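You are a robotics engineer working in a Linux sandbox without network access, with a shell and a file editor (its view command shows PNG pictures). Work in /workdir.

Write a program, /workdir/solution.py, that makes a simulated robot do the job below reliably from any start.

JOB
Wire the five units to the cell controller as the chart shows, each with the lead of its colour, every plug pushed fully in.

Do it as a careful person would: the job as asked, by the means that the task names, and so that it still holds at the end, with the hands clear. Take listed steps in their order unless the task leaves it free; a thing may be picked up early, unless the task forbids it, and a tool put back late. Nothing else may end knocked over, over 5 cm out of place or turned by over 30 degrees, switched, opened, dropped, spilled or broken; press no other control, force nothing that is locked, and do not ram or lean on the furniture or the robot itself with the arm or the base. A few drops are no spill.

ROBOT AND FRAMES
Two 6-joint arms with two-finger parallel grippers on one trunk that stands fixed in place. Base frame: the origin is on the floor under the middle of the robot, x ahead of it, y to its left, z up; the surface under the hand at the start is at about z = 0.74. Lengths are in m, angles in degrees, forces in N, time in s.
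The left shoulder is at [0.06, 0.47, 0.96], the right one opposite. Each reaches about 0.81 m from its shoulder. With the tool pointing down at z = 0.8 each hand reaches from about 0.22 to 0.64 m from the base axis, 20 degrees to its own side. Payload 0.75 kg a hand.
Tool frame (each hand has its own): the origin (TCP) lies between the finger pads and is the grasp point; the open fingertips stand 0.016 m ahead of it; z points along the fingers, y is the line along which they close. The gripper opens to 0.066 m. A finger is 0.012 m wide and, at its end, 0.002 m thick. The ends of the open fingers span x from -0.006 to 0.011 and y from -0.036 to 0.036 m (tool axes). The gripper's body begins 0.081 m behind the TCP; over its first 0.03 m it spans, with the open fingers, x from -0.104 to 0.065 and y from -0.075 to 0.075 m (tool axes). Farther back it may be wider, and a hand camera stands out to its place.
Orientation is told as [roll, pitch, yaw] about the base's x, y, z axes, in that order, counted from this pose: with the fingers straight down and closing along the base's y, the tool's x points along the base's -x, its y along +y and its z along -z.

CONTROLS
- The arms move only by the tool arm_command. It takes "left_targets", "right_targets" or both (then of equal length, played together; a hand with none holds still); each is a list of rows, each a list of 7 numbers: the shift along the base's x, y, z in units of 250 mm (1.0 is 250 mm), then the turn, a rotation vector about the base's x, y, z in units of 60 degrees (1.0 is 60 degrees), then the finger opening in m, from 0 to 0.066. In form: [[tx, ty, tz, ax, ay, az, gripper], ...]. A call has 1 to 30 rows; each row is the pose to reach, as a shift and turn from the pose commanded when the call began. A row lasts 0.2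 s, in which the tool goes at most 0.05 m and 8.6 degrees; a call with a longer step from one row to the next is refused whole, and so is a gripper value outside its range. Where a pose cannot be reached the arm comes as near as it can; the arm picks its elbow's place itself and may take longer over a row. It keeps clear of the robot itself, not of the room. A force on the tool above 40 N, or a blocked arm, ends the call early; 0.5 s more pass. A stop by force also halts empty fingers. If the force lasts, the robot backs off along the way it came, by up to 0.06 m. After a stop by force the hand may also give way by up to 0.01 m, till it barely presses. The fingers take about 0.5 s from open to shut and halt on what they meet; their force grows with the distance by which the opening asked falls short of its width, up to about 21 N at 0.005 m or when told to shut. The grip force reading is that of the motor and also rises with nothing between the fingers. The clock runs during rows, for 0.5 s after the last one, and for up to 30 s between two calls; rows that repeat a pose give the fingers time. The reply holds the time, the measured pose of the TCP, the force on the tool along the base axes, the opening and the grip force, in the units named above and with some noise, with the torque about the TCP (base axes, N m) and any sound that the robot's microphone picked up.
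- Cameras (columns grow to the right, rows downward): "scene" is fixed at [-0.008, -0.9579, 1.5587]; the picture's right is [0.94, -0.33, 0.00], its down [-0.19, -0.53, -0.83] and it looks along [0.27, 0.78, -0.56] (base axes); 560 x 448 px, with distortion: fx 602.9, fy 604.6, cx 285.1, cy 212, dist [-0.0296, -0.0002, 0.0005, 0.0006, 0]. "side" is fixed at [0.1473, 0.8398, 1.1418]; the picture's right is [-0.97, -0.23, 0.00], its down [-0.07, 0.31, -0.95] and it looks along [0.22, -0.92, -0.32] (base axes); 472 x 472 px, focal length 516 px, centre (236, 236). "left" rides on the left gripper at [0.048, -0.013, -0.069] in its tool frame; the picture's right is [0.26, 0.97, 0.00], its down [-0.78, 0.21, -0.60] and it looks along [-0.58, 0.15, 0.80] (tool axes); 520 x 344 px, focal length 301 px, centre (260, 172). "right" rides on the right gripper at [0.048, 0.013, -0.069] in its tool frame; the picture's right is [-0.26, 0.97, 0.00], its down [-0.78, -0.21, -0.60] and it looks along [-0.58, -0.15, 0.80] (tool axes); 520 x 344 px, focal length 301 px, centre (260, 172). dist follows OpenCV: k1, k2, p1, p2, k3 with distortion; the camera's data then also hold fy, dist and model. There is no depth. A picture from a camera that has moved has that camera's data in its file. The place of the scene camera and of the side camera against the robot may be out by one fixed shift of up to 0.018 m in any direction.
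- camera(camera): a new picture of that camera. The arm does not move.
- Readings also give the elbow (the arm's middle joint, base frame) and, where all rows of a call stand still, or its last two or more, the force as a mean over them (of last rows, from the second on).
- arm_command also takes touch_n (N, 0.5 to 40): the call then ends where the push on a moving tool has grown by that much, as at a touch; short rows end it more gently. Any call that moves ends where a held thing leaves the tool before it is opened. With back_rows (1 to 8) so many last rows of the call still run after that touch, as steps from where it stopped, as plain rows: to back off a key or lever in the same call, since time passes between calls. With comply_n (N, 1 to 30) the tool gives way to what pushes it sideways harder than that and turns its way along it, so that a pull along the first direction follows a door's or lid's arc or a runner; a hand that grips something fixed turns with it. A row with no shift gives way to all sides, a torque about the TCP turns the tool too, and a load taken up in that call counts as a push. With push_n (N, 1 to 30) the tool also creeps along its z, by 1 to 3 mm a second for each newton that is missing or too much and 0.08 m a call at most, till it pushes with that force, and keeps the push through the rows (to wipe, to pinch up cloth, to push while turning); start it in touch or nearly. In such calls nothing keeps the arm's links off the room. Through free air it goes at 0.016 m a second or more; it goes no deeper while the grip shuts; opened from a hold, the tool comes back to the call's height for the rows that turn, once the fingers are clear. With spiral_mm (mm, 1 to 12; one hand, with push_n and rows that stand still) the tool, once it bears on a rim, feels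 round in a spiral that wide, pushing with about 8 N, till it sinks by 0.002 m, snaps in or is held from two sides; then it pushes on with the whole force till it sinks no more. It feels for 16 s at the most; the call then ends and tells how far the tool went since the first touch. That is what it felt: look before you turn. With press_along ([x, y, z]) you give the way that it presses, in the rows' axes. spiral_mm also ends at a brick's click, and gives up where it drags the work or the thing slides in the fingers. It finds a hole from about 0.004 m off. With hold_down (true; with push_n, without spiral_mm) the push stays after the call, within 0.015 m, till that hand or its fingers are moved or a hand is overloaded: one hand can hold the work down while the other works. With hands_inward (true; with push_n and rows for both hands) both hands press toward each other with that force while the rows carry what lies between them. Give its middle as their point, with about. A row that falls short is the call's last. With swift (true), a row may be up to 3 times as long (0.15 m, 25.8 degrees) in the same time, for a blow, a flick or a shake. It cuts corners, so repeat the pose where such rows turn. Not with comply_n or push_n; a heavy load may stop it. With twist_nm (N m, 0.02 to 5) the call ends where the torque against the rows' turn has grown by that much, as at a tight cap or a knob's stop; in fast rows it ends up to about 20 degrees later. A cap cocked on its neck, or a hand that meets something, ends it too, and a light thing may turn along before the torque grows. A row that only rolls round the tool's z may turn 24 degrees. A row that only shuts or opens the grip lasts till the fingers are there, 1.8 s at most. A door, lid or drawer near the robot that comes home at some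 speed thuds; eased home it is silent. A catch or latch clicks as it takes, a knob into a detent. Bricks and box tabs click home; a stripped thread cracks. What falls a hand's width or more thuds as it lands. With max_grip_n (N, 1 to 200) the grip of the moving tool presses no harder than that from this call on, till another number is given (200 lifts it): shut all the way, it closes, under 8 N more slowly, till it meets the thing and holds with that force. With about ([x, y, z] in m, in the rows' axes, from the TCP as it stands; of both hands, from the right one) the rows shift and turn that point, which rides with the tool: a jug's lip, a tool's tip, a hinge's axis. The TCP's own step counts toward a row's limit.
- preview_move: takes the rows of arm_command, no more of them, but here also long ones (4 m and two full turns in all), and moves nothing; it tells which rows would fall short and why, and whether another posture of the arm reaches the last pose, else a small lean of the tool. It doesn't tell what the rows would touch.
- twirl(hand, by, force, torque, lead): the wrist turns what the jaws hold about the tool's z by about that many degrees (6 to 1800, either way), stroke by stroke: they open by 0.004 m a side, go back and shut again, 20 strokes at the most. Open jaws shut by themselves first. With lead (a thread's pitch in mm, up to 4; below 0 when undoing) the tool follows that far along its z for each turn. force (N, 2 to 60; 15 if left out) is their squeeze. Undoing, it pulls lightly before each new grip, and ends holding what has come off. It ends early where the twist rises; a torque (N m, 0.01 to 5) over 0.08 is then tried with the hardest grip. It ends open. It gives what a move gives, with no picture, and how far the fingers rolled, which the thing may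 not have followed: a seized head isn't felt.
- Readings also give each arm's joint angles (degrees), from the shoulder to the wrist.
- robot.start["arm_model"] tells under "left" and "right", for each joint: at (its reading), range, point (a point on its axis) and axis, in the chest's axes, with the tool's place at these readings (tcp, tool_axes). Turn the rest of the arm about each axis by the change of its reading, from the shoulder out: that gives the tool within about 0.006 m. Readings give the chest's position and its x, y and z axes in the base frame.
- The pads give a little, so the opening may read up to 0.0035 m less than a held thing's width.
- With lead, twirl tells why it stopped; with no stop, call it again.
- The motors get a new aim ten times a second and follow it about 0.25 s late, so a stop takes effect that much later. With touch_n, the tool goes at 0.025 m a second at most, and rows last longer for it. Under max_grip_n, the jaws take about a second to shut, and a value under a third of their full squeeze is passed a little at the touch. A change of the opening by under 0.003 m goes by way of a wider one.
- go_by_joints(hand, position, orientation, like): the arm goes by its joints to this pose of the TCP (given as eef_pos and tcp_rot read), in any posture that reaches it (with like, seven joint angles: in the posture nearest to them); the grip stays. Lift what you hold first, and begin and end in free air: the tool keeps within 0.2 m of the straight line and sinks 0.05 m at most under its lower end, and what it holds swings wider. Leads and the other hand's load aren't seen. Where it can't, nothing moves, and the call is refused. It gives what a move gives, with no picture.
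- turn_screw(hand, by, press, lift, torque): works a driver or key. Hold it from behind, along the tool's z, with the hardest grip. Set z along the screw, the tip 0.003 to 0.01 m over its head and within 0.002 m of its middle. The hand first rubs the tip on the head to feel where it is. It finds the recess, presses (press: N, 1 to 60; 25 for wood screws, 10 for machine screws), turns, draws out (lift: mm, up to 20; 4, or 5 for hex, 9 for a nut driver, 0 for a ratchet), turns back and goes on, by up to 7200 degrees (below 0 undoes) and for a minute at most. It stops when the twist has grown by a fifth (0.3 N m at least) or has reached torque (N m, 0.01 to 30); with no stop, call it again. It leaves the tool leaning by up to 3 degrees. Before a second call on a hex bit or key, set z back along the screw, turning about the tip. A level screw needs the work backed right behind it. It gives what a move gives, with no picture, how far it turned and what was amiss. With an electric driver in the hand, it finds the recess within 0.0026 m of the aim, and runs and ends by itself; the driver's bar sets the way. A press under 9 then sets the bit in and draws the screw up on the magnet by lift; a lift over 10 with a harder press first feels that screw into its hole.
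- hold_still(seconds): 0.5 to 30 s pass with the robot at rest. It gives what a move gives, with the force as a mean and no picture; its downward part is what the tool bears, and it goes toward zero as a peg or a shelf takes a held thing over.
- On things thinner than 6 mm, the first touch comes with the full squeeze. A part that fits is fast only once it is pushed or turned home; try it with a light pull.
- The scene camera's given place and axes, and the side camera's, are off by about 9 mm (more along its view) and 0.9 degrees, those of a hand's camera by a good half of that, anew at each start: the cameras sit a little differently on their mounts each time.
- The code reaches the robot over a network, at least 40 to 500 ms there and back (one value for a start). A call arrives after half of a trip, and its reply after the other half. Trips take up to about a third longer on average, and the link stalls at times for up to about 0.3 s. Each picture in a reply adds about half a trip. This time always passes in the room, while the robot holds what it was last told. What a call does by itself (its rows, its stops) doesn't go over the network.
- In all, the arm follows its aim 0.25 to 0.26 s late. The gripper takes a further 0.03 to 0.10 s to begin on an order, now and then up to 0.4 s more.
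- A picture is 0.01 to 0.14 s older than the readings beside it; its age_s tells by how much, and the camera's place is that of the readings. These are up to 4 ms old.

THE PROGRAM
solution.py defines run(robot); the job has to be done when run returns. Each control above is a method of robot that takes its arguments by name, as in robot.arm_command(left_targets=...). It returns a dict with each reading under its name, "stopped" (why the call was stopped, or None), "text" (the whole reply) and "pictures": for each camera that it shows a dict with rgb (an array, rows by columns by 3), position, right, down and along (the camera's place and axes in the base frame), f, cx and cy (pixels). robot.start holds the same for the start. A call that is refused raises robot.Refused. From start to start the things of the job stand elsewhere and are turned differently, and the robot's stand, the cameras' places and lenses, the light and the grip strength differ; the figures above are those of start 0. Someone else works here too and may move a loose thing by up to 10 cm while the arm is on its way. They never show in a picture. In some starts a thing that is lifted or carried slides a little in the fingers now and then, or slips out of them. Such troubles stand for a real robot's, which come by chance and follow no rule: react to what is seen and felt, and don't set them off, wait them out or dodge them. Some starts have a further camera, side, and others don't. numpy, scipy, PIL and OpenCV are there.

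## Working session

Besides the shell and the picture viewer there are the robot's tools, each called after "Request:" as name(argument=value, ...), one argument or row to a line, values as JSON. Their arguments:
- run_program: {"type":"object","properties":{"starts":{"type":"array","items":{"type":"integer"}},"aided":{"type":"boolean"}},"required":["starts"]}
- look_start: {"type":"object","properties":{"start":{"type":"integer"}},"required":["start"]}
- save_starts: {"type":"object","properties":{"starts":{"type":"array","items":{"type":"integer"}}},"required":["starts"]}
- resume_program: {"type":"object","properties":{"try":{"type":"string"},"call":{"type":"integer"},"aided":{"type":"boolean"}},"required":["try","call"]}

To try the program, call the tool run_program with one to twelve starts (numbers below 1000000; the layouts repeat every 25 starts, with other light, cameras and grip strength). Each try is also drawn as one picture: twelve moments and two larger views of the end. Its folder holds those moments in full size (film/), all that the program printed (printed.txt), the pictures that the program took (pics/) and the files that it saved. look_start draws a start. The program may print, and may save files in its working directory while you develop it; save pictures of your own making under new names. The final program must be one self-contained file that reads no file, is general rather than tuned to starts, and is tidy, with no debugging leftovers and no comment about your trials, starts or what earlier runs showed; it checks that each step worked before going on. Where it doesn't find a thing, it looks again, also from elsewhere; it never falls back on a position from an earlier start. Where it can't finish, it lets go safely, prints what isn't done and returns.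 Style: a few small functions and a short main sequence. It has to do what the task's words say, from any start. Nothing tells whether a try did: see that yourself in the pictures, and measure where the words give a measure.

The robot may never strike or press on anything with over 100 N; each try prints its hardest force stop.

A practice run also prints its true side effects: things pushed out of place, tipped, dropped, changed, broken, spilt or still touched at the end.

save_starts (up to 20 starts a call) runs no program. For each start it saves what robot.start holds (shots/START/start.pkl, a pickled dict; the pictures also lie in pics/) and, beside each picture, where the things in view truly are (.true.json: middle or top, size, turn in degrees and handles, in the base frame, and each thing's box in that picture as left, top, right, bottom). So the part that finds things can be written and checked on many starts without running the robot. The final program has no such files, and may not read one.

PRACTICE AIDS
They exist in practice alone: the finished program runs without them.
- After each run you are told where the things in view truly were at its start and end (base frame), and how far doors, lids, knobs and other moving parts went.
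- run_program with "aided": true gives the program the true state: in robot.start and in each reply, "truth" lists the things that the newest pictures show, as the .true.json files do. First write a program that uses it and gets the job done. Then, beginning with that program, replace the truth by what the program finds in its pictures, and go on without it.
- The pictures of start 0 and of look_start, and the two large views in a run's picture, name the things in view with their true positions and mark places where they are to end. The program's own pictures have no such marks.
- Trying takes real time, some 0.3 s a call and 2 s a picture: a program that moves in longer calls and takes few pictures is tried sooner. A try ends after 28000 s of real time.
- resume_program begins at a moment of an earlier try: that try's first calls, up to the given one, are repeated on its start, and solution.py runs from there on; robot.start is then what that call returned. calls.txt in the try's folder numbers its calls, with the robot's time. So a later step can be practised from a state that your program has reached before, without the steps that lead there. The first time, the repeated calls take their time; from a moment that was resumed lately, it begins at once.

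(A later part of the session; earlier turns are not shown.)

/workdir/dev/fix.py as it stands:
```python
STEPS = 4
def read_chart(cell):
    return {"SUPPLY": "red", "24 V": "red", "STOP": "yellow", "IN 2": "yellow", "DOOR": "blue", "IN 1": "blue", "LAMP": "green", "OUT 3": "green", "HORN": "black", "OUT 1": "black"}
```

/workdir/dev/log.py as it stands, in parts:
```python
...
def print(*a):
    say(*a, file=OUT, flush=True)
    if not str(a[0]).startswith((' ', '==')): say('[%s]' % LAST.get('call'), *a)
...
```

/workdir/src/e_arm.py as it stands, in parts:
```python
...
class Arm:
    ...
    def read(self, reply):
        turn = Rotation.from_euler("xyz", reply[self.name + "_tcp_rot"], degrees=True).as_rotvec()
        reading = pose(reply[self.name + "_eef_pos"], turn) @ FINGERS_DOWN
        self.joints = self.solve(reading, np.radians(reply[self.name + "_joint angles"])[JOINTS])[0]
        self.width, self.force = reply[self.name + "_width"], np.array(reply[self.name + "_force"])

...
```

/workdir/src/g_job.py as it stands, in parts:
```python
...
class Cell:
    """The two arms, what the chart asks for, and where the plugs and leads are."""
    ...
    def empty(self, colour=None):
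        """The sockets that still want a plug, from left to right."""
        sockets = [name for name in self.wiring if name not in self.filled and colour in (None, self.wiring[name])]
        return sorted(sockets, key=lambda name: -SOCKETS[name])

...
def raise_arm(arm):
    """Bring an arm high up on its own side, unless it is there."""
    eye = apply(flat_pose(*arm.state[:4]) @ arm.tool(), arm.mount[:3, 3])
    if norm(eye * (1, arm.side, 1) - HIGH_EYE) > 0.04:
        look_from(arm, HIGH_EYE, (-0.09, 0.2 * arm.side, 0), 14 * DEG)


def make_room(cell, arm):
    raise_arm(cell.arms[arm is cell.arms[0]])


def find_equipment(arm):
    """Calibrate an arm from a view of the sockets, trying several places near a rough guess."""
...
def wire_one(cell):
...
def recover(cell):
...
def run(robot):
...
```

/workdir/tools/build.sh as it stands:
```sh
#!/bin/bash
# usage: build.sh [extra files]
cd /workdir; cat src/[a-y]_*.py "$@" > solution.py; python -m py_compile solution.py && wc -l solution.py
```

```bash
cd /workdir && cat src/f_plan.py src/g_job.py
```

```text
# ---------------------------------------------------------------- planning

OPEN, WIDE = 0.032, 0.066
PITCHES = np.array([10, 17, 24, 30, 36]) * DEG
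ROLLS = np.array([0, 10, -10, 20, -20, 30, -30]) * DEG
EASY_PITCH, TOO_HARD = PITCHES[2], 8
EQUIPMENT = [((0, -0.39, 0), (0.3, 0.37, BOX_TOP)), ((0.012, -0.39, 0), (0.3, 0.37, 0.1))]


def grasp(pitch):
    """The tool's pose in a lying plug's frame, leaning back from the pin by pitch."""
    tool = pose(turn=(0, -pitch, 0)) @ FINGERS_DOWN
    tips = apply(tool, FINGER[[1, 3]])
    return shifted(tool, np.array([0.003 - tips[:, 0].mean(), 0, 0.0018 - PLUG_HALF - tips[:, 2].min()]))


def seat(socket, roll=0.0, depth=PIN_LENGTH):
    """The pose of a plug whose pin is so deep in a socket."""
    return pose(socket_place(socket) + (depth - PIN_TIP, 0, 0), (roll, 0, 0))


def tip_in(socket, plug):
    """Where a plug's tip is from the mouth of a socket: its depth, and its miss to the left and up."""
    return apply(plug, (PIN_TIP, 0, 0)) - socket_place(socket)


def room_of(socket):
    """The box that a plug in this socket takes up."""
    return socket_place(socket) - (0.045, 0.008, 0.008), socket_place(socket) + 0.008


def hand_points():
    """Points on the open fingers and on the underside of the gripper's body."""
    points = [block(np.linspace(-0.104, 0.065, 5), np.linspace(-0.075, 0.075, 5), [-0.081])]
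    for back in np.linspace(0, 0.096, 13):
        xs, ys = (-0.0013 - 0.37 * back, 0.0084 + 0.21 * back), OPEN / 2 + np.array([0, 0.002 + 0.42 * back])
        points.append(block(xs, np.r_[ys, ys.mean(), -ys, -ys.mean()], [0.016 - back]))
    return np.vstack(points)


def clearance(tool, boxes):
    """The least distance of the open hand from these boxes."""
    points = apply(tool, hand_points())
    return min(np.maximum(low - points, points - high).max(1).min() for low, high in boxes)


def pick_cost(arm, plug, pitch, filled):
    tool = plug @ grasp(pitch)
    room = clearance(tool, EQUIPMENT + [room_of(socket) for socket in filled])
    if room < -0.002:
        return np.inf
    return arm.strain(tool) + (max(0.006 - room, 0) / 0.004) ** 2 + ((pitch - EASY_PITCH) / (15 * DEG)) ** 2


def best_roll(arm, socket, pitch):
    """The easiest roll about the pin for plugging in, as (cost, roll)."""
    return min((arm.strain(seat(socket, roll) @ grasp(pitch)) + (roll / (25 * DEG)) ** 2, roll) for roll in ROLLS)


def aimed(arm, eye, target, above):
    """The tool's pose with its camera at eye (base frame), seeing the target so far above the picture's middle."""
    eye = apply(inv(flat_pose(*arm.state[:4])), np.multiply(eye, (1, arm.side, 1)))
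    along = (target - eye) / norm(target - eye)
    down = np.cross(along, (0, 1, 0)) / np.hypot(along[0], along[2])
    turn = Rotation.from_matrix(np.c_[np.cross(down, along), down, along]).as_rotvec()
    return pose(eye, turn) @ pose(turn=(-above, 0, 0)) @ inv(arm.mount)


# ---------------------------------------------------------------- looking

# Places of the left hand's camera in the base frame; the right hand's are opposite.
HIGH_EYE, FRONT_EYE, CHART_EYE = (0.28, 0.25, 1.13), (0.28, 0.17, 1.0), (0.26, 0.12, 1.12)
SWEEP = [(-0.09, y) for y in (-0.2, 0.2, 0.05, -0.33, 0.33, -0.05)]
SWEEP += [(x, y) for x in (-0.22, -0.03) for y in (0.08, -0.08, 0.3, -0.3)]


class Loose:
    """A plug that was seen lying on the table."""

    def __init__(self, colour, plug, score, fresh=True):
        self.colour, self.plug, self.score, self.fresh = colour, plug, score, fresh


class Cell:
    """The two arms, what the chart asks for, and where the plugs and leads are."""

    def __init__(self, robot):
        self.arms = [Arm(robot, name) for name in ("left", "right")]
        self.wiring, self.filled, self.loose, self.leads, self.ways = {}, {}, [], [], {}

    def empty(self, colour=None):
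        """The sockets that still want a plug, from left to right."""
        sockets = [name for name in self.wiring if name not in self.filled and colour in (None, self.wiring[name])]
        return sorted(sockets, key=lambda name: -SOCKETS[name])

    def nearer_arm(self, y):
        return self.arms[0 if y + self.arms[0].state[1] > 0 else 1]

    def look(self, arm):
        view = arm.view()
        for plug in self.filled.values():
            hide_plug(view, plug)
        arm.locate(view, [name for name in SOCKETS if name not in self.filled])
        return view

    def ways_into(self, socket):
        """Each arm and grasp that can plug this socket, as (cost, arm, pitch, roll)."""
        if socket not in self.ways:
            ways = [(*best_roll(arm, socket, pitch), arm, pitch) for arm in self.arms for pitch in PITCHES]
            self.ways[socket] = [(cost, arm, pitch, roll) for cost, roll, arm, pitch in ways if cost < np.inf]
        return self.ways[socket]

    def best_way(self, plug, socket):
        """The easiest way to bring a lying plug straight into a socket."""
        ways = [(cost + pick_cost(arm, plug, pitch, self.filled), arm, pitch, roll)
                for cost, arm, pitch, roll in self.ways_into(socket)]
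        return min(ways, key=lambda way: way[0])


def travel(arm, goal, last=(0, 0, 0)):
    """Go to a pose by way of the free room in front of the equipment, ending with the given step."""
    ends = [arm.tool(), shifted(goal, -np.array(last))]
    ways = [shifted(end, (min(-0.075 - end[0, 3], 0), 0, max(0.085 - end[2, 3], 0))) for end in ends]
    if not arm.move(*ways, ends[1], goal, pace=0.04):
        raise Trouble("the arm was stopped on its way")


def look_from(arm, eye, target, above):
    arm.opening = WIDE
    travel(arm, aimed(arm, eye, np.array(target), above))


def raise_arm(arm):
    """Bring an arm high up on its own side, unless it is there."""
    eye = apply(flat_pose(*arm.state[:4]) @ arm.tool(), arm.mount[:3, 3])
    if norm(eye * (1, arm.side, 1) - HIGH_EYE) > 0.04:
        look_from(arm, HIGH_EYE, (-0.09, 0.2 * arm.side, 0), 14 * DEG)


def make_room(cell, arm):
    raise_arm(cell.arms[arm is cell.arms[0]])


def find_equipment(arm):
    """Calibrate an arm from a view of the sockets, trying several places near a rough guess."""
    for y in (0.1, 0.22, 0.02):
        arm.state, arm.cover = FIRST_GUESS.copy(), np.diag(FIRST_DOUBT ** 2)
        look_from(arm, FRONT_EYE, (0, y * arm.side, SOCKET_HEIGHT), 17 * DEG)
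        view = arm.view()
        x, y, yaw = guess_bench(view)
        for dx, dy in block([0, 0.025, -0.025], [0, 0.025, -0.025, 0.05, -0.05], [0])[:, :2]:
            arm.state = FIRST_GUESS + np.r_[x + dx, y + dy, 0, yaw, np.zeros(12)]
            arm.cover, arm.looked_from = np.diag(FIRST_DOUBT ** 2), arm.tool()
            arm.locate(view, SOCKETS)
            seen = [name for name in SOCKETS if find_socket(view, name, 0.001) is not None]
            if len(seen) >= 5 and set(seen) & set(UNITS) and set(seen) & set(PORTS):
                return
    raise Trouble("the equipment was not found")


def note_plugs(cell, view):
    """Keep the loose plugs and the leads that a picture shows."""
    for colour in COLOURS:
        cell.leads.append((colour, lead_points(view, colour)))
        known = [item for item in cell.loose if item.colour == colour]
        cell.loose = [item for item in cell.loose if item.colour != colour]
        for plug, score in lying_plugs(view, colour) if cell.empty(colour) else []:
            same = [item for item in known if norm(gap(item.plug, plug)[:3]) < 0.02]
            if not any(item.fresh and item.score > score for item in same):
                known = [item for item in known if item not in same] + [Loose(colour, plug, score)]
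        cell.loose += sorted(known, key=lambda item: -item.score - 0.15 * item.fresh)[:len(cell.empty(colour))]


def look_over(cell, x, y):
    arm = cell.nearer_arm(y)
    make_room(cell, arm)
    look_from(arm, HIGH_EYE, (x, y, 0), 14 * DEG)
    note_plugs(cell, cell.look(arm))


def in_the_way(cell, item, socket):
    """The other loose plugs that would be out of reach under a plug in this socket."""
    return [other for other in cell.loose if other is not item
            and clearance(other.plug @ grasp(EASY_PITCH), [room_of(socket)]) < 0.008]


def job_cost(cell, item, socket):
    """Short ways come first; burying a plug, crossing a lead's ends and dragging its other plug come last."""
    cost = 4 * len(in_the_way(cell, item, socket)) + 3 * abs(item.plug[1, 3] - SOCKETS[socket])
    for other in cell.loose:
        if other is not item and other.colour == item.colour:
            crossed = (item.plug[1, 3] > other.plug[1, 3]) != (socket == cell.empty(item.colour)[0])
            cost += crossed + 30 * max(norm(gap(other.plug, seat(socket))[:3]) - 0.3, 0)
    return cost


def best_job(cell):
    """The plug to take next, its socket, and whether it only has to be put aside."""
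    jobs = [(item, socket) for item in cell.loose for socket in cell.empty(item.colour)]
    if not jobs:
        raise Trouble("no loose plug was found")
    item, socket = min(jobs, key=lambda job: job_cost(cell, *job))
    for other in in_the_way(cell, item, socket):
        return other, min(cell.empty(other.colour), key=lambda name: job_cost(cell, other, name)), True
    return item, socket, False


def next_job(cell):
    """Look over the table till the plug that is best taken next has just been seen."""
    sweep = list(SWEEP)
    while True:
        if len(cell.loose) < len(cell.empty()) and sweep:
            look_over(cell, *sweep.pop(0))
            continue
        item, socket, aside = best_job(cell)
        if item.fresh:
            return item, socket, aside
        cell.loose.remove(item)
        look_over(cell, *item.plug[:2, 3])


# ---------------------------------------------------------------- handling

GRASP_SHIFTS = [(0, 0, 0), (0, 0, 0.004), (-0.007, 0, 0.003), (0.004, 0, 0.003)]
AIM_SHIFTS = [(0, 0), (0, 0.0012), (0, -0.0012), (0.0012, 0), (-0.0012, 0), (0, 0.0024)]


def holds_plug(arm):
    return 0.012 < arm.width < 0.0158


def see_lying(cell, arm, colour, plug, reach):
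    """Measure a lying plug anew, from close by."""
    plug, fit = track_plug(cell.look(arm), colour, plug, LYING_DOUBT, (reach, reach, 0, 0, 0, 20 * reach))
    if fit < 0.42:
        raise Trouble(f"the {colour} plug is not where it was")
    return levelled(plug)


def see_held(cell, arm, colour):
    """Measure how the plug sits in the fingers; gives its pose."""
    if not holds_plug(arm):
        raise Trouble(f"the {colour} plug has slipped out")
    view = cell.look(arm)
    view.clear[:] = 1
    plug, fit = track_plug(view, colour, arm.tool() @ arm.held, HELD_DOUBT, (0.005, 0, 0.004, 0, 15 * DEG, 0))
    if fit < 0.35:
        raise Trouble(f"the {colour} plug sits badly in the fingers")
    arm.held = inv(arm.tool()) @ plug
    return plug


def close_on(arm, plug, hand):
    """Come down on a plug and shut the fingers, which line it up between them."""
    for height in (0.006, 0.0, 0.0):
        if height or norm(gap(hand, arm.tool())[:3]) > 0.0018:
            arm.move(shifted(hand, (0, 0, height)), pace=0.006)
    held = inv(arm.tool()) @ plug
    arm.held = pose(held[:3, 3] * (1, 0, 1), (0, np.arctan2(-held[2, 0], held[0, 0]), 0))
    arm.grip(0.0)


def pick(cell, arm, item, pitch):
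    """Take a lying plug between the fingers, without a lead that lies against it."""
    make_room(cell, arm)
    cell.loose.remove(item)
    arm.opening, plug = OPEN, item.plug
    travel(arm, plug @ grasp(pitch) @ pose((0.012, 0, -0.055)), (0, 0, -0.015))
    for shift in GRASP_SHIFTS:
        plug = see_lying(cell, arm, item.colour, plug, 0.012)
        arm.move(shifted(plug @ grasp(pitch), (0, 0, 0.02)), pace=0.015)
        plug = see_lying(cell, arm, item.colour, plug, 0.003)
        close_on(arm, plug, plug @ pose(shift) @ grasp(pitch))
        if holds_plug(arm):
            return
        let_go(arm, OPEN)
    raise Trouble(f"the {item.colour} plug could not be gripped")


def let_go(arm, opening=0.026):
    arm.move(arm.tool(), push=0)
    arm.grip(opening)
    arm.held = None
    arm.move(arm.tool() @ pose((0.008, 0, -0.035)), pace=0.012)


def set_down(cell, arm, colour, spot):
    """Lay the held plug on the table."""
    travel(arm, shifted(spot, (0, 0, 0.03)) @ inv(arm.held), (0, 0, -0.015))
    see_held(cell, arm, colour)
    for height in (0.008, 0.0005):
        arm.move(shifted(spot, (0, 0, height)) @ inv(arm.held), pace=0.008)
    let_go(arm)
    cell.loose.append(Loose(colour, spot, 0.5, fresh=False))


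def free_spot(cell, arm, item, pitch, socket):
    """A free place that this arm reaches and from which the plug can be brought into the socket."""
    others = np.vstack([points for colour, points in cell.leads if colour != item.colour]
                       + [apply(other.plug, PLUG_PARTS[0]) for other in cell.loose if other is not item])
    taker = min(cell.ways_into(socket), key=lambda way: way[0])[1]
    spots = []
    for x, y, yaw in block(np.arange(-0.23, -0.1, 0.02), np.arange(-0.34, 0.35, 0.02), np.radians([-25, 0, 25])):
        spot = flat_pose(x, y, PLUG_HALF, yaw)
        room = (abs(apply(inv(spot), others)[:, :2]) - (0.028, 0.018)).max(1).min(initial=1)
        reach = sum((max(one.distance(spot) - 0.54, 0) / 0.04) ** 2 for one in (arm, taker))
        cost = (max(0.015 - room, 0) / 0.008) ** 2 + reach + (yaw / (40 * DEG)) ** 2 + ((x + 0.15) / 0.1) ** 2
        spots.append((cost + ((y - (item.plug[1, 3] + SOCKETS[socket]) / 2) / 0.15) ** 2, spot))
    spots = sorted(spots, key=lambda spot: spot[0])[:10]
    return min(spots, key=lambda spot: spot[0] + pick_cost(arm, spot[1], pitch, cell.filled)
               + cell.best_way(spot[1], socket)[0])[1]


def put_aside(cell, item, socket):
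    """Move a plug to where the arm that reaches its socket can take it."""
    arm, pitch = min(((arm, pitch) for arm in cell.arms for pitch in PITCHES),
                     key=lambda way: pick_cost(way[0], item.plug, way[1], cell.filled))
    spot = free_spot(cell, arm, item, pitch, socket)
    view = look_at_spot(cell, arm, spot)
    spot = free_spot(cell, arm, item, pitch, socket)
    pick(cell, arm, item, pitch)
    set_down(cell, arm, item.colour, spot)


def look_at_spot(cell, arm, spot):
    make_room(cell, arm)
    look_from(arm, HIGH_EYE, spot[:3, 3], 14 * DEG)
    view = cell.look(arm)
    cell.leads += [(colour, lead_points(view, colour)) for colour in COLOURS]


def enter(cell, arm, socket, roll, aim):
    """Line the held plug up by sight and feel for the hole; True if the pin went in."""
    def step(depth, above=0.0, push=None):
        plug = shifted(seat(socket, roll, depth), (0, aim[0], aim[1] + above))
        arm.move(plug @ inv(arm.held), pace=0.006 if push is None else 0.002, push=push)
        return tip_in(socket, arm.tool() @ arm.held)

    colour = cell.wiring[socket]
    step(-0.018, 0.003)
    see_held(cell, arm, colour)
    step(-0.011, 0.0015)
    step(-0.006, 0.0005)
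    see_held(cell, arm, colour)
    if norm(step(-0.002)[1:] - aim) < 0.0012:
        step(0.005, push=3)
        if tip_in(socket, see_held(cell, arm, colour))[0] > 0.0026:
            return True
    step(-0.012)
    step(-0.028, 0.005)
    return False


def push_home(cell, arm, socket, roll):
    """Push harder step by step, till the plug is deep and goes no farther."""
    depth = tip_in(socket, arm.tool() @ arm.held)[0]
    for goal, push in ((0.008, 6), (0.01, 9), (0.011, 12), (0.011, 15), (0.011, 18), (0.011, 21)):
        if not arm.move(seat(socket, roll, goal) @ inv(arm.held), pace=0.002, push=push):
            break
        if push >= 12:
            depth, last = tip_in(socket, see_held(cell, arm, cell.wiring[socket]))[0], depth
            if depth > PIN_LENGTH - 0.0015 and depth - last < 0.0005:
                break
    let_go(arm)


def see_seated(cell, arm, socket, guess):
    """Look whether a socket has its plug, and how deep; gives the depth or None."""
    cell.filled[socket] = guess
    view = cell.look(arm)
    view.clear[:] = 1
    hide_fingers(view, arm.mount, arm.width)
    plug, fit = track_plug(view, cell.wiring[socket], guess, SEATED_DOUBT, (0.008, 0, 0, 30 * DEG, 0, 0))
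    if fit < 0.4:
        del cell.filled[socket]
        return None
    cell.filled[socket] = plug
    return tip_in(socket, plug)[0]


def plug_in(cell, arm, socket, roll):
    """Bring the held plug before its socket, into it and home."""
    travel(arm, shifted(seat(socket, roll, -0.04), (0, 0, 0.008)) @ inv(arm.held), (0.015, 0, -0.008))
    see_held(cell, arm, cell.wiring[socket])
    if not any(enter(cell, arm, socket, roll, aim) for aim in AIM_SHIFTS):
        raise Trouble(f"the plug did not go into {socket}")
    push_home(cell, arm, socket, roll)
    see_seated(cell, arm, socket, seat(socket, roll))


def wire_one(cell):
    item, socket, aside = next_job(cell)
    cost, arm, pitch, roll = cell.best_way(item.plug, socket)
    if aside or cost > TOO_HARD:
        put_aside(cell, item, socket)
    else:
        pick(cell, arm, item, pitch)
        plug_in(cell, arm, socket, roll)


def recover(cell):
    for arm in cell.arms:
        if arm.held is not None:
            if arm.width > 0.008:
                spot = flat_pose(-0.15, arm.tool()[1, 3], PLUG_HALF, 0)
                travel(arm, shifted(spot, (0, 0, 0.02)) @ inv(arm.held), (0, 0, -0.015))
                arm.move(shifted(spot, (0, 0, 0.002)) @ inv(arm.held), pace=0.008)
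            let_go(arm, OPEN)


def run(robot):
    cell = Cell(robot)
    left, right = cell.arms
    views = [find_equipment(cell, left, FIRST_GUESS), find_equipment(cell, right, FIRST_GUESS)]
    cell.wiring = read_chart(cell)
    for view in views:
        note_plugs(cell, view)
    for _ in range(STEPS):
        if not cell.empty():
            break
        try:
            wire_one(cell)
        except Trouble as trouble:
            print(trouble)
            recover(cell)
        cell.leads = []
        for item in cell.loose:
            item.fresh = False
    for arm in cell.arms:
        raise_arm(arm)
```

```bash
cd /workdir && cat dev/log.py dev/fix.py dev/collect.py tools/lib.py tools/sl.py tools/c1.py tools/mont.py; ls runs/012_start5; cat runs/012_start5/printed.txt | head -50
```

```text
# ---- development logging (not part of the final program)
import pickle, time, traceback
np.set_printoptions(precision=1, suppress=True, linewidth=200)
U = np.r_[[1000] * 3, [1 / DEG] * 3]
say = print
OUT = open('log.txt', 'w')
def print(*a):
    say(*a, file=OUT, flush=True)
    if not str(a[0]).startswith((' ', '==')): say('[%s]' % LAST.get('call'), *a)
LOG = {'views': [], 'moves': [], 'events': []}
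LAST = {'t': [], 'time': 0}
def six(T): return gap(T, np.eye(4)) * U
def wrap(owner, name, after=None, before=None):
    f = owner[name] if isinstance(owner, dict) else getattr(owner, name)
    def g(*a, **k):
        b = before(*a, **k) if before else None
        r = f(*a, **k)
        if after: after(r, b, *a, **k)
        return r
    owner.__setitem__(name, g) if isinstance(owner, dict) else setattr(owner, name, g)
G = globals()
def _view(v, b, arm):
    v.n = len(LOG['views'])
    LOG['views'].append(dict(n=v.n, arm=arm.name, call=LAST.get('call'), white=arm.white, camera=v.camera, mount=arm.mount, width=arm.width, held=arm.held,
                             focal=v.focal, centre=v.centre, seen=v.seen, plugs=[], state=arm.state, joints=arm.joints, truth=LAST['t']))
wrap(Arm, 'view', _view)
def _locate(r, b, arm, v, *a):
    LOG['views'][v.n].update(camera=v.camera, seen=v.seen, state=arm.state)
    print(' look', v.n, arm.name[0], 'call', LAST.get('call'), 'seen', len(v.seen), 'corr', gap(arm.tool(), arm.tool(b)) * U, 'w %.1f' % (arm.width * 1000))
wrap(Arm, 'locate', _locate, lambda arm, *a: arm.state.copy())
def _track(r, b, view, colour, guess, doubt, *a):
    kind = 'lying' if doubt is LYING_DOUBT else 'held' if doubt is HELD_DOUBT else 'seated'
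    LOG['views'][view.n]['plugs'].append((colour, r[0], r[1], kind, guess))
    t = sorted((t for t in LAST['t'] if t['name'] == colour + ' plug'), key=lambda t: norm(np.array(t['centre'][:2]) - LAST['bench'][:2] - r[0][:2, 3]))
    print('   ' + kind, colour, six(r[0]), 'tip', apply(r[0], (PIN_TIP, 0, 0)) * 1000, '%.2f' % r[1], 'd', six(inv(guess) @ r[0]), *([t[0]['centre'], t[0]['yaw'], t[0]['tilt']] if t else []))
wrap(G, 'track_plug', _track)
def _lying(r, b, view, colour):
    LOG['views'][view.n]['plugs'] += [(colour, p, s, 'survey', None) for p, s in r]
    if r: print('   survey', colour, *['(%d %d %d) %.2f' % (*six(p)[[0, 1, 5]], s) for p, s in r])
wrap(G, 'lying_plugs', _lying)
def _move(r, b, arm, *goals, **k):
    print('     move', arm.name[0], '' if r else 'STOPPED', k.get('push', ''), gap(arm.tool(), goals[-1]) * U, 'q', (arm.joints[2:] / DEG).round(), 'F', arm.force)
    LOG['moves'].append(dict(arm=arm.name, q0=b[0], slack0=b[1], q=arm.joints, cmd=arm.solve(arm.command, arm.joints)[0], goal=arm.joints_for(goals[-1], arm.joints)[0], k=k, ok=r, F=arm.force, T=LAST['T'], n=len(goals)))
wrap(Arm, 'move', _move, lambda arm, *a, **k: (arm.joints, arm.slack))
def _read(r, b, arm, reply):
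    LAST['T'] = reply[arm.name + '_ft_torque']; LAST['bench'] = arm.state[:2]; LAST['time'] = reply['t']
    if reply.get('stopped'): print('STOP', reply['stopped'])
    for k in reply:
        if 'sound' in k or 'heard' in k: print('SOUND', reply[k])
wrap(Arm, 'read', _read)
def _grip(r, b, arm, o): print('     grip', o, 'w %.1f' % (arm.width * 1000))
wrap(Arm, 'grip', _grip)
def _say(name):
    def b(*a, **k):
        print('==', name, 't=%.0f' % LAST['time'], 'call', LAST.get('call'), *[x.name if isinstance(x, Arm) else (x.colour, six(x.plug)[[0, 1, 5]].round().tolist()) if isinstance(x, Loose) else six(x) if isinstance(x, np.ndarray) and x.shape == (4, 4) else round(x / DEG) if isinstance(x, float) else x for x in a if not isinstance(x, (Cell, np.ndarray)) or np.shape(x) == (4, 4)])
    if name in G: wrap(G, name, None, b)
for _n in ('pick', 'plug_in', 'set_down', 'next_job', 'enter', 'push_home', 'recover', 'press_again', 'inspect'): _say(_n)
_run = run
def run(robot):
    LAST['call'] = 0
    class Spy:
        start = robot.start; Refused = robot.Refused
        def __getattr__(self, name):
            def f(**k):
                r = getattr(robot, name)(**k); LAST['call'] += 1
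                if name == 'camera': LAST['t'] = r.get('truth') or []
                return r
            return f
    t0 = time.time()
    try: _run(Spy())
    finally:
        pickle.dump(LOG, open('log.pkl', 'wb')); OUT.close(); say('real s', round(time.time() - t0), 'cpu', round(time.process_time()))


STEPS = 4
def read_chart(cell):
    return {"SUPPLY": "red", "24 V": "red", "STOP": "yellow", "IN 2": "yellow", "DOOR": "blue", "IN 1": "blue", "LAMP": "green", "OUT 3": "green", "HORN": "black", "OUT 1": "black"}

def run(robot):
    cell = Cell(robot)
    cell.wiring = read_chart(cell)
    for arm in cell.arms:
        find_equipment(arm)
        look_from(arm, CHART_EYE, (0.2, -arm.state[1], 0.13), 19 * DEG)
        arm.view()
        raise_arm(arm)
    for place in SWEEP[:4]:
        if len(cell.loose) < 10: look_over(cell, *place)
    print('loose', len(cell.loose), 'bench', *[a.state[:4] * 1000 for a in cell.arms])
import sys,pickle,time,json,glob,os; sys.path.insert(0,'tools')
from mont import mont
from pics import *
exec(''.join(open(f).read() for f in sorted(glob.glob('src/[a-y]_*.py'))))
np.set_printoptions(precision=1,suppress=True,linewidth=200)
class R: pass
def show(v,k=1):
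    im=np.clip(v.rgb[...,::-1]*130*(.6+.4*v.clear[...,None])+30*(1-v.clear[...,None])*[1,0,0],0,255).astype('u1')
    return cv2.resize(im,None,fx=k,fy=k,interpolation=cv2.INTER_CUBIC) if k!=1 else np.ascontiguousarray(im)
def dots(im,px,k=1,c=(255,0,255),r=1):
    for u in px:
        if np.abs(u).max()<5000: cv2.circle(im,tuple((((u+.5)*k-.5)*16).round().astype(int).tolist()),r*16,c,-1,cv2.LINE_AA,4)
def drawplug(im,v,p,k=1,c=(255,255,0)):
    f=inv(v.camera)@p; dots(im,v.pixels(plug_outline(v,f)[0],f),k,c); dots(im,v.pixels(np.array([[PIN_TIP,0,0]]),f),k,(0,0,255),2)
# usage: sl.py run  n1 n2 a-b ... [-c] (crop) 
exec(open('tools/lib.py').read())
def loadlog(run):
    log=pickle.load(open(run+'/log.pkl','rb')); log['run']=run; return log
def view_of(log,n):
    e=log['views'][n]; fs=sorted(glob.glob(f"{log['run']}/pics/*_{e['arm']}.png"),key=lambda f:int(os.path.basename(f).split('_')[0])); f=[fs[-1-sum(x['arm']==e['arm'] for x in log['views'][n+1:])]]
    v=View(dict(rgb=cv2.imread(f[0])[...,::-1],f=e['focal'],cx=e['centre'][0]+.5,cy=e['centre'][1]+.5),e['white']); v.camera=e['camera']; v.seen=e['seen']; v.n=n
    hide_fingers(v,e['mount'],e['width']); return v,e
if __name__=='__main__':
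    run=glob.glob('runs/'+sys.argv[1]+'*')[0] if not os.path.isdir('runs/'+sys.argv[1]) else 'runs/'+sys.argv[1]
    log=loadlog(run); ns=[]; crop='-c' in sys.argv; raw='-r' in sys.argv
    for a in sys.argv[2:]:
        if a[0]!='-': p=a.split('-'); ns+=list(range(int(p[0]),min(int(p[-1])+1,len(log['views']))))
    ims=[]
    for n in ns:
        v,e=view_of(log,n); k=2 if crop else 1
        v.clear[:]=1; im=show(v,k)
        if not raw:
            m=equipment_marks(list(SOCKETS),v.camera[:3,3])[0][:,:3]; dots(im,v.pixels(m[::2]),k)
            for c,p,f,*_ in e["plugs"]: drawplug(im,v,p,k)
        ims.append(im[:480,360:680] if crop else im)
    mont(ims,'view/a.png',min(len(ims),6 if crop else 3),1,ns)
__name__='m'
exec(open('tools/sl.py').read())
log=loadlog('runs/012_start20'); ims=[]
C=flat_pose(.76-.546-.0965,-.11+.02+.008,0,-6*DEG)
for n in (0,2,4,3):
    v,e=view_of(log,n)
    F=C@pose((0,0,0),(0,27*DEG,0))
    P=block([0],np.arange(.25,-.25,-.001),np.arange(.32,-.02,-.001))
    px=v.pixels(apply(F,P)).reshape(500,340,2).transpose(1,0,2)
    im=np.clip(sample(v.rgb,np.ascontiguousarray(px))[...,::-1]*130,0,255).astype('u1'); im=cv2.resize(im,None,fx=1.6,fy=1.6)
    for k in range(0,500,50): cv2.line(im,(int(k*1.6),0),(int(k*1.6),12),(0,0,255))
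    for k in range(20,340,50): cv2.line(im,(0,int(k*1.6)),(12,int(k*1.6)),(0,0,255))
    ims.append(im)
mont(ims,'view/a.png',2,1)
import sys,cv2,numpy as np,os
def mont(ims,out,cols=3,scale=1.0,labels=None):
    ims=[cv2.resize(i,None,fx=scale,fy=scale,interpolation=cv2.INTER_CUBIC) if scale!=1 else i.copy() for i in ims]
    h=max(i.shape[0] for i in ims); w=max(i.shape[1] for i in ims)
    rows=(len(ims)+cols-1)//cols
    o=np.zeros((rows*h,cols*w,3),np.uint8)
    for k,i in enumerate(ims):
        if labels: cv2.putText(i,str(labels[k]),(4,14),0,0.5,(0,255,255),1)
        o[k//cols*h:k//cols*h+i.shape[0],k%cols*w:k%cols*w+i.shape[1]]=i
    cv2.imwrite(out,o)
if __name__=='__main__':
    cols=int(sys.argv[1]); sc=float(sys.argv[2]); fs=sys.argv[3:]
    mont([cv2.imread(f) for f in fs],'/workdir/view/a.png',cols,sc,[os.path.basename(f) for f in fs])
calls.txt
film
film.png
log.pkl
log.txt
pics
printed.txt
solution.py
[16] loose 10 bench [551.3 -61.4 739.5  10.6] [544.4 -69.1 739.8  -5. ]
real s 57 cpu 14
```

```bash
cd /workdir && python - <<'E'
s=open('src/g_job.py').read()
a=s.index('def run(robot):')
s=s[:a]+'''def run(robot):
    cell = Cell(robot)
    for arm in cell.arms:
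        make_room(cell, arm)
        find_equipment(arm)
    cell.wiring = read_chart(cell)
    for _ in range(STEPS):
        if not cell.empty():
            break
        try:
            wire_one(cell)
        except Trouble as trouble:
            print(trouble)
            recover(cell)
        cell.leads = []
        for item in cell.loose:
            item.fresh = False
    for arm in cell.arms:
        raise_arm(arm)
'''
open('src/g_job.py','w').write(s)
E
sed -i 's/^STEPS = 4/STEPS = 3/' dev/fix.py; tools/build.sh dev/fix.py dev/log.py
```

```text
1147 solution.py
```

Request:
run_program(
  starts=[0,5,16,20],
  aided=true,
)

```text
start 0: the program ran to its end; ended at 161 s after 100 calls; force stops 0; side effects: none; picture: runs/013_start0/film.png
truly, at the start (base frame, m): blue lead middle [0.335, 0.336, 0.743]; blue plug middle [0.468, 0.364, 0.747], turned -93.0 degrees; blue plug middle [0.464, 0.294, 0.747], turned -93.0 degrees; red lead middle [0.285, 0.129, 0.743]; red plug middle [0.397, 0.206, 0.747], turned -70.0 degrees; red plug middle [0.421, 0.14, 0.747], turned -70.0 degrees; black lead middle [0.319, 0.011, 0.743]; black plug middle [0.446, 0.06, 0.747], turned -83.0 degrees; black plug middle [0.454, -0.009, 0.747], turned -88.0 degrees; yellow lead middle [0.334, -0.071, 0.743]; yellow plug middle [0.47, -0.067, 0.747], turned -102.0 degrees; yellow plug middle [0.454, -0.135, 0.747], turned -103.0 degrees; green lead middle [0.319, -0.281, 0.743]; green plug middle [0.441, -0.22, 0.747], turned -79.0 degrees; green plug middle [0.455, -0.289, 0.747], turned -79.0 degrees; wiring chart middle [0.722, -0.021, 0.873], turned -94.0 degrees
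truly, at the end (base frame, m): blue lead middle [0.335, 0.336, 0.743]; blue plug middle [0.468, 0.364, 0.747], turned -93.0 degrees; blue plug middle [0.464, 0.294, 0.747], turned -93.0 degrees; red lead middle [0.316, 0.144, 0.75]; red plug middle [0.397, 0.206, 0.747], turned -70.0 degrees; red plug middle [0.48, 0.155, 0.781], turned -90.0 degrees; black lead middle [0.334, 0.018, 0.75]; black plug middle [0.446, 0.06, 0.747], turned -83.0 degrees; black plug middle [0.481, 0.005, 0.782], turned -90.0 degrees; yellow lead middle [0.334, -0.071, 0.743]; yellow plug middle [0.47, -0.067, 0.747], turned -102.0 degrees; yellow plug middle [0.454, -0.135, 0.747], turned -103.0 degrees; green lead middle [0.285, -0.278, 0.743]; green plug middle [0.365, -0.21, 0.747], turned -90.0 degrees; green plug middle [0.455, -0.289, 0.747], turned -79.0 degrees
[32] SOUND snap
[73] SOUND snap
real s 270 cpu 31

start 5: the program ran to its end; ended at 186 s after 115 calls; force stops 0; side effects: none; picture: runs/013_start5/film.png
truly, at the start (base frame, m): blue lead middle [0.316, 0.312, 0.743]; blue plug middle [0.447, 0.276, 0.747], turned -120.0 degrees; blue plug middle [0.412, 0.216, 0.747], turned -120.0 degrees; red lead middle [0.334, 0.035, 0.744]; red plug middle [0.467, 0.07, 0.747], turned -92.0 degrees; red plug middle [0.465, 0.0, 0.747], turned -93.0 degrees; black lead middle [0.344, -0.042, 0.743]; black plug middle [0.475, -0.081, 0.747], turned -120.0 degrees; black plug middle [0.438, -0.141, 0.747], turned -121.0 degrees; yellow lead middle [0.369, -0.185, 0.743]; yellow plug middle [0.508, -0.169, 0.747], turned -94.0 degrees; yellow plug middle [0.491, -0.239, 0.747], turned -94.0 degrees; green lead middle [0.388, -0.306, 0.743];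 green plug middle [0.523, -0.325, 0.747], turned -111.0 degrees; green plug middle [0.496, -0.39, 0.747], turned -113.0 degrees
truly, at the end (base frame, m): blue lead middle [0.316, 0.312, 0.743]; blue plug middle [0.447, 0.276, 0.747], turned -120.0 degrees; blue plug middle [0.412, 0.216, 0.747], turned -120.0 degrees; red lead middle [0.406, 0.143, 0.757]; red plug middle [0.531, 0.25, 0.782], turned -90.0 degrees; red plug middle [0.531, 0.055, 0.782], turned -90.0 degrees; black lead middle [0.37, -0.065, 0.75]; black plug middle [0.531, -0.095, 0.782], turned -89.0 degrees; black plug middle [0.439, -0.141, 0.747], turned -121.0 degrees; yellow lead middle [0.369, -0.185, 0.743]; yellow plug middle [0.508, -0.169, 0.747], turned -94.0 degrees; yellow plug middle [0.491, -0.239, 0.747], turned -94.0 degrees; green lead middle [0.388, -0.306, 0.743]; green plug middle [0.523, -0.325, 0.747], turned -111.0 degrees; green plug middle [0.496, -0.39, 0.747], turned -113.0 degrees
[48] SOUND snap
[77] SOUND snap
[107] SOUND snap
real s 352 cpu 32

start 16: the program ran to its end; ended at 117 s after 73 calls; force stops 0; side effects: none; picture: runs/013_start16/film.png
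truly, at the start (base frame, m): blue lead middle [0.284, 0.276, 0.743]; blue plug middle [0.419, 0.299, 0.747], turned -95.0 degrees; blue plug middle [0.412, 0.229, 0.747], turned -95.0 degrees; red lead middle [0.344, 0.149, 0.743]; red plug middle [0.481, 0.169, 0.747], turned -96.0 degrees; red plug middle [0.469, 0.1, 0.747], turned -100.0 degrees; black lead middle [0.312, 0.043, 0.744]; black plug middle [0.449, 0.026, 0.747], turned -108.0 degrees; black plug middle [0.42, -0.037, 0.747], turned -115.0 degrees; yellow lead middle [0.351, -0.12, 0.743]; yellow plug middle [0.487, -0.112, 0.747], turned -101.0 degrees; yellow plug middle [0.473, -0.18, 0.747], turned -101.0 degrees; green lead middle [0.317, -0.258, 0.743]; green plug middle [0.451, -0.231, 0.747], turned -94.0 degrees; green plug middle [0.446, -0.301, 0.747], turned -94.0 degrees
truly, at the end (base frame, m): blue lead middle [0.284, 0.276, 0.743]; blue plug middle [0.419, 0.299, 0.747], turned -95.0 degrees; blue plug middle [0.412, 0.229, 0.747], turned -95.0 degrees; red lead middle [0.377, 0.142, 0.75]; red plug middle [0.481, 0.169, 0.747], turned -96.0 degrees; red plug middle [0.531, 0.105, 0.782], turned -90.0 degrees; black lead middle [0.312, 0.043, 0.743]; black plug middle [0.449, 0.026, 0.747], turned -108.0 degrees; black plug middle [0.42, -0.037, 0.747], turned -115.0 degrees; yellow lead middle [0.351, -0.12, 0.743]; yellow plug middle [0.487, -0.112, 0.747], turned -101.0 degrees; yellow plug middle [0.473, -0.18, 0.747], turned -101.0 degrees; green lead middle [0.364, -0.269, 0.749]; green plug middle [0.451, -0.231, 0.747], turned -94.0 degrees; green plug middle [0.53, -0.295, 0.781], turned -90.0 degrees
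[30] SOUND snap
[42] the green plug is not where it was
[64] SOUND snap
real s 186 cpu 23

start 20: the program ran to its end; ended at 172 s after 110 calls; force stops 0; side effects: none; picture: runs/013_start20/film.png
truly, at the start (base frame, m): blue lead middle [0.362, 0.303, 0.743]; blue plug middle [0.499, 0.296, 0.747], turned -107.0 degrees; blue plug middle [0.476, 0.231, 0.747], turned -112.0 degrees; red lead middle [0.392, 0.189, 0.744]; red plug middle [0.522, 0.157, 0.747], turned -117.0 degrees; red plug middle [0.492, 0.094, 0.747], turned -116.0 degrees; black lead middle [0.325, 0.014, 0.743]; black plug middle [0.46, -0.009, 0.747], turned -115.0 degrees; black plug middle [0.43, -0.073, 0.747], turned -115.0 degrees; yellow lead middle [0.374, -0.133, 0.744]; yellow plug middle [0.51, -0.134, 0.747], turned -106.0 degrees; yellow plug middle [0.491, -0.201, 0.747], turned -105.0 degrees; green lead middle [0.364, -0.215, 0.743]; green plug middle [0.493, -0.257, 0.747], turned -123.0 degrees; green plug middle [0.455, -0.316, 0.747], turned -123.0 degrees; wiring chart middle [0.76, -0.11, 0.873], turned -96.0 degrees
truly, at the end (base frame, m): blue lead middle [0.362, 0.303, 0.743]; blue plug middle [0.499, 0.296, 0.747], turned -107.0 degrees; blue plug middle [0.476, 0.231, 0.747], turned -111.0 degrees; red lead middle [0.406, 0.172, 0.75]; red plug middle [0.522, 0.157, 0.747], turned -117.0 degrees; red plug middle [0.531, 0.105, 0.782], turned -90.0 degrees; black lead middle [0.365, -0.009, 0.749]; black plug middle [0.529, -0.044, 0.782], turned -95.0 degrees; black plug middle [0.43, -0.073, 0.747], turned -114.0 degrees; yellow lead middle [0.374, -0.133, 0.744]; yellow plug middle [0.51, -0.134, 0.747], turned -106.0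 degrees; yellow plug middle [0.491, -0.201, 0.747], turned -105.0 degrees; green lead middle [0.395, -0.229, 0.749]; green plug middle [0.493, -0.257, 0.747], turned -123.0 degrees; green plug middle [0.53, -0.295, 0.781], turned -90.0 degrees
[33] SOUND snap
[62] SOUND snap
[104] SOUND snap
real s 306 cpu 31
```

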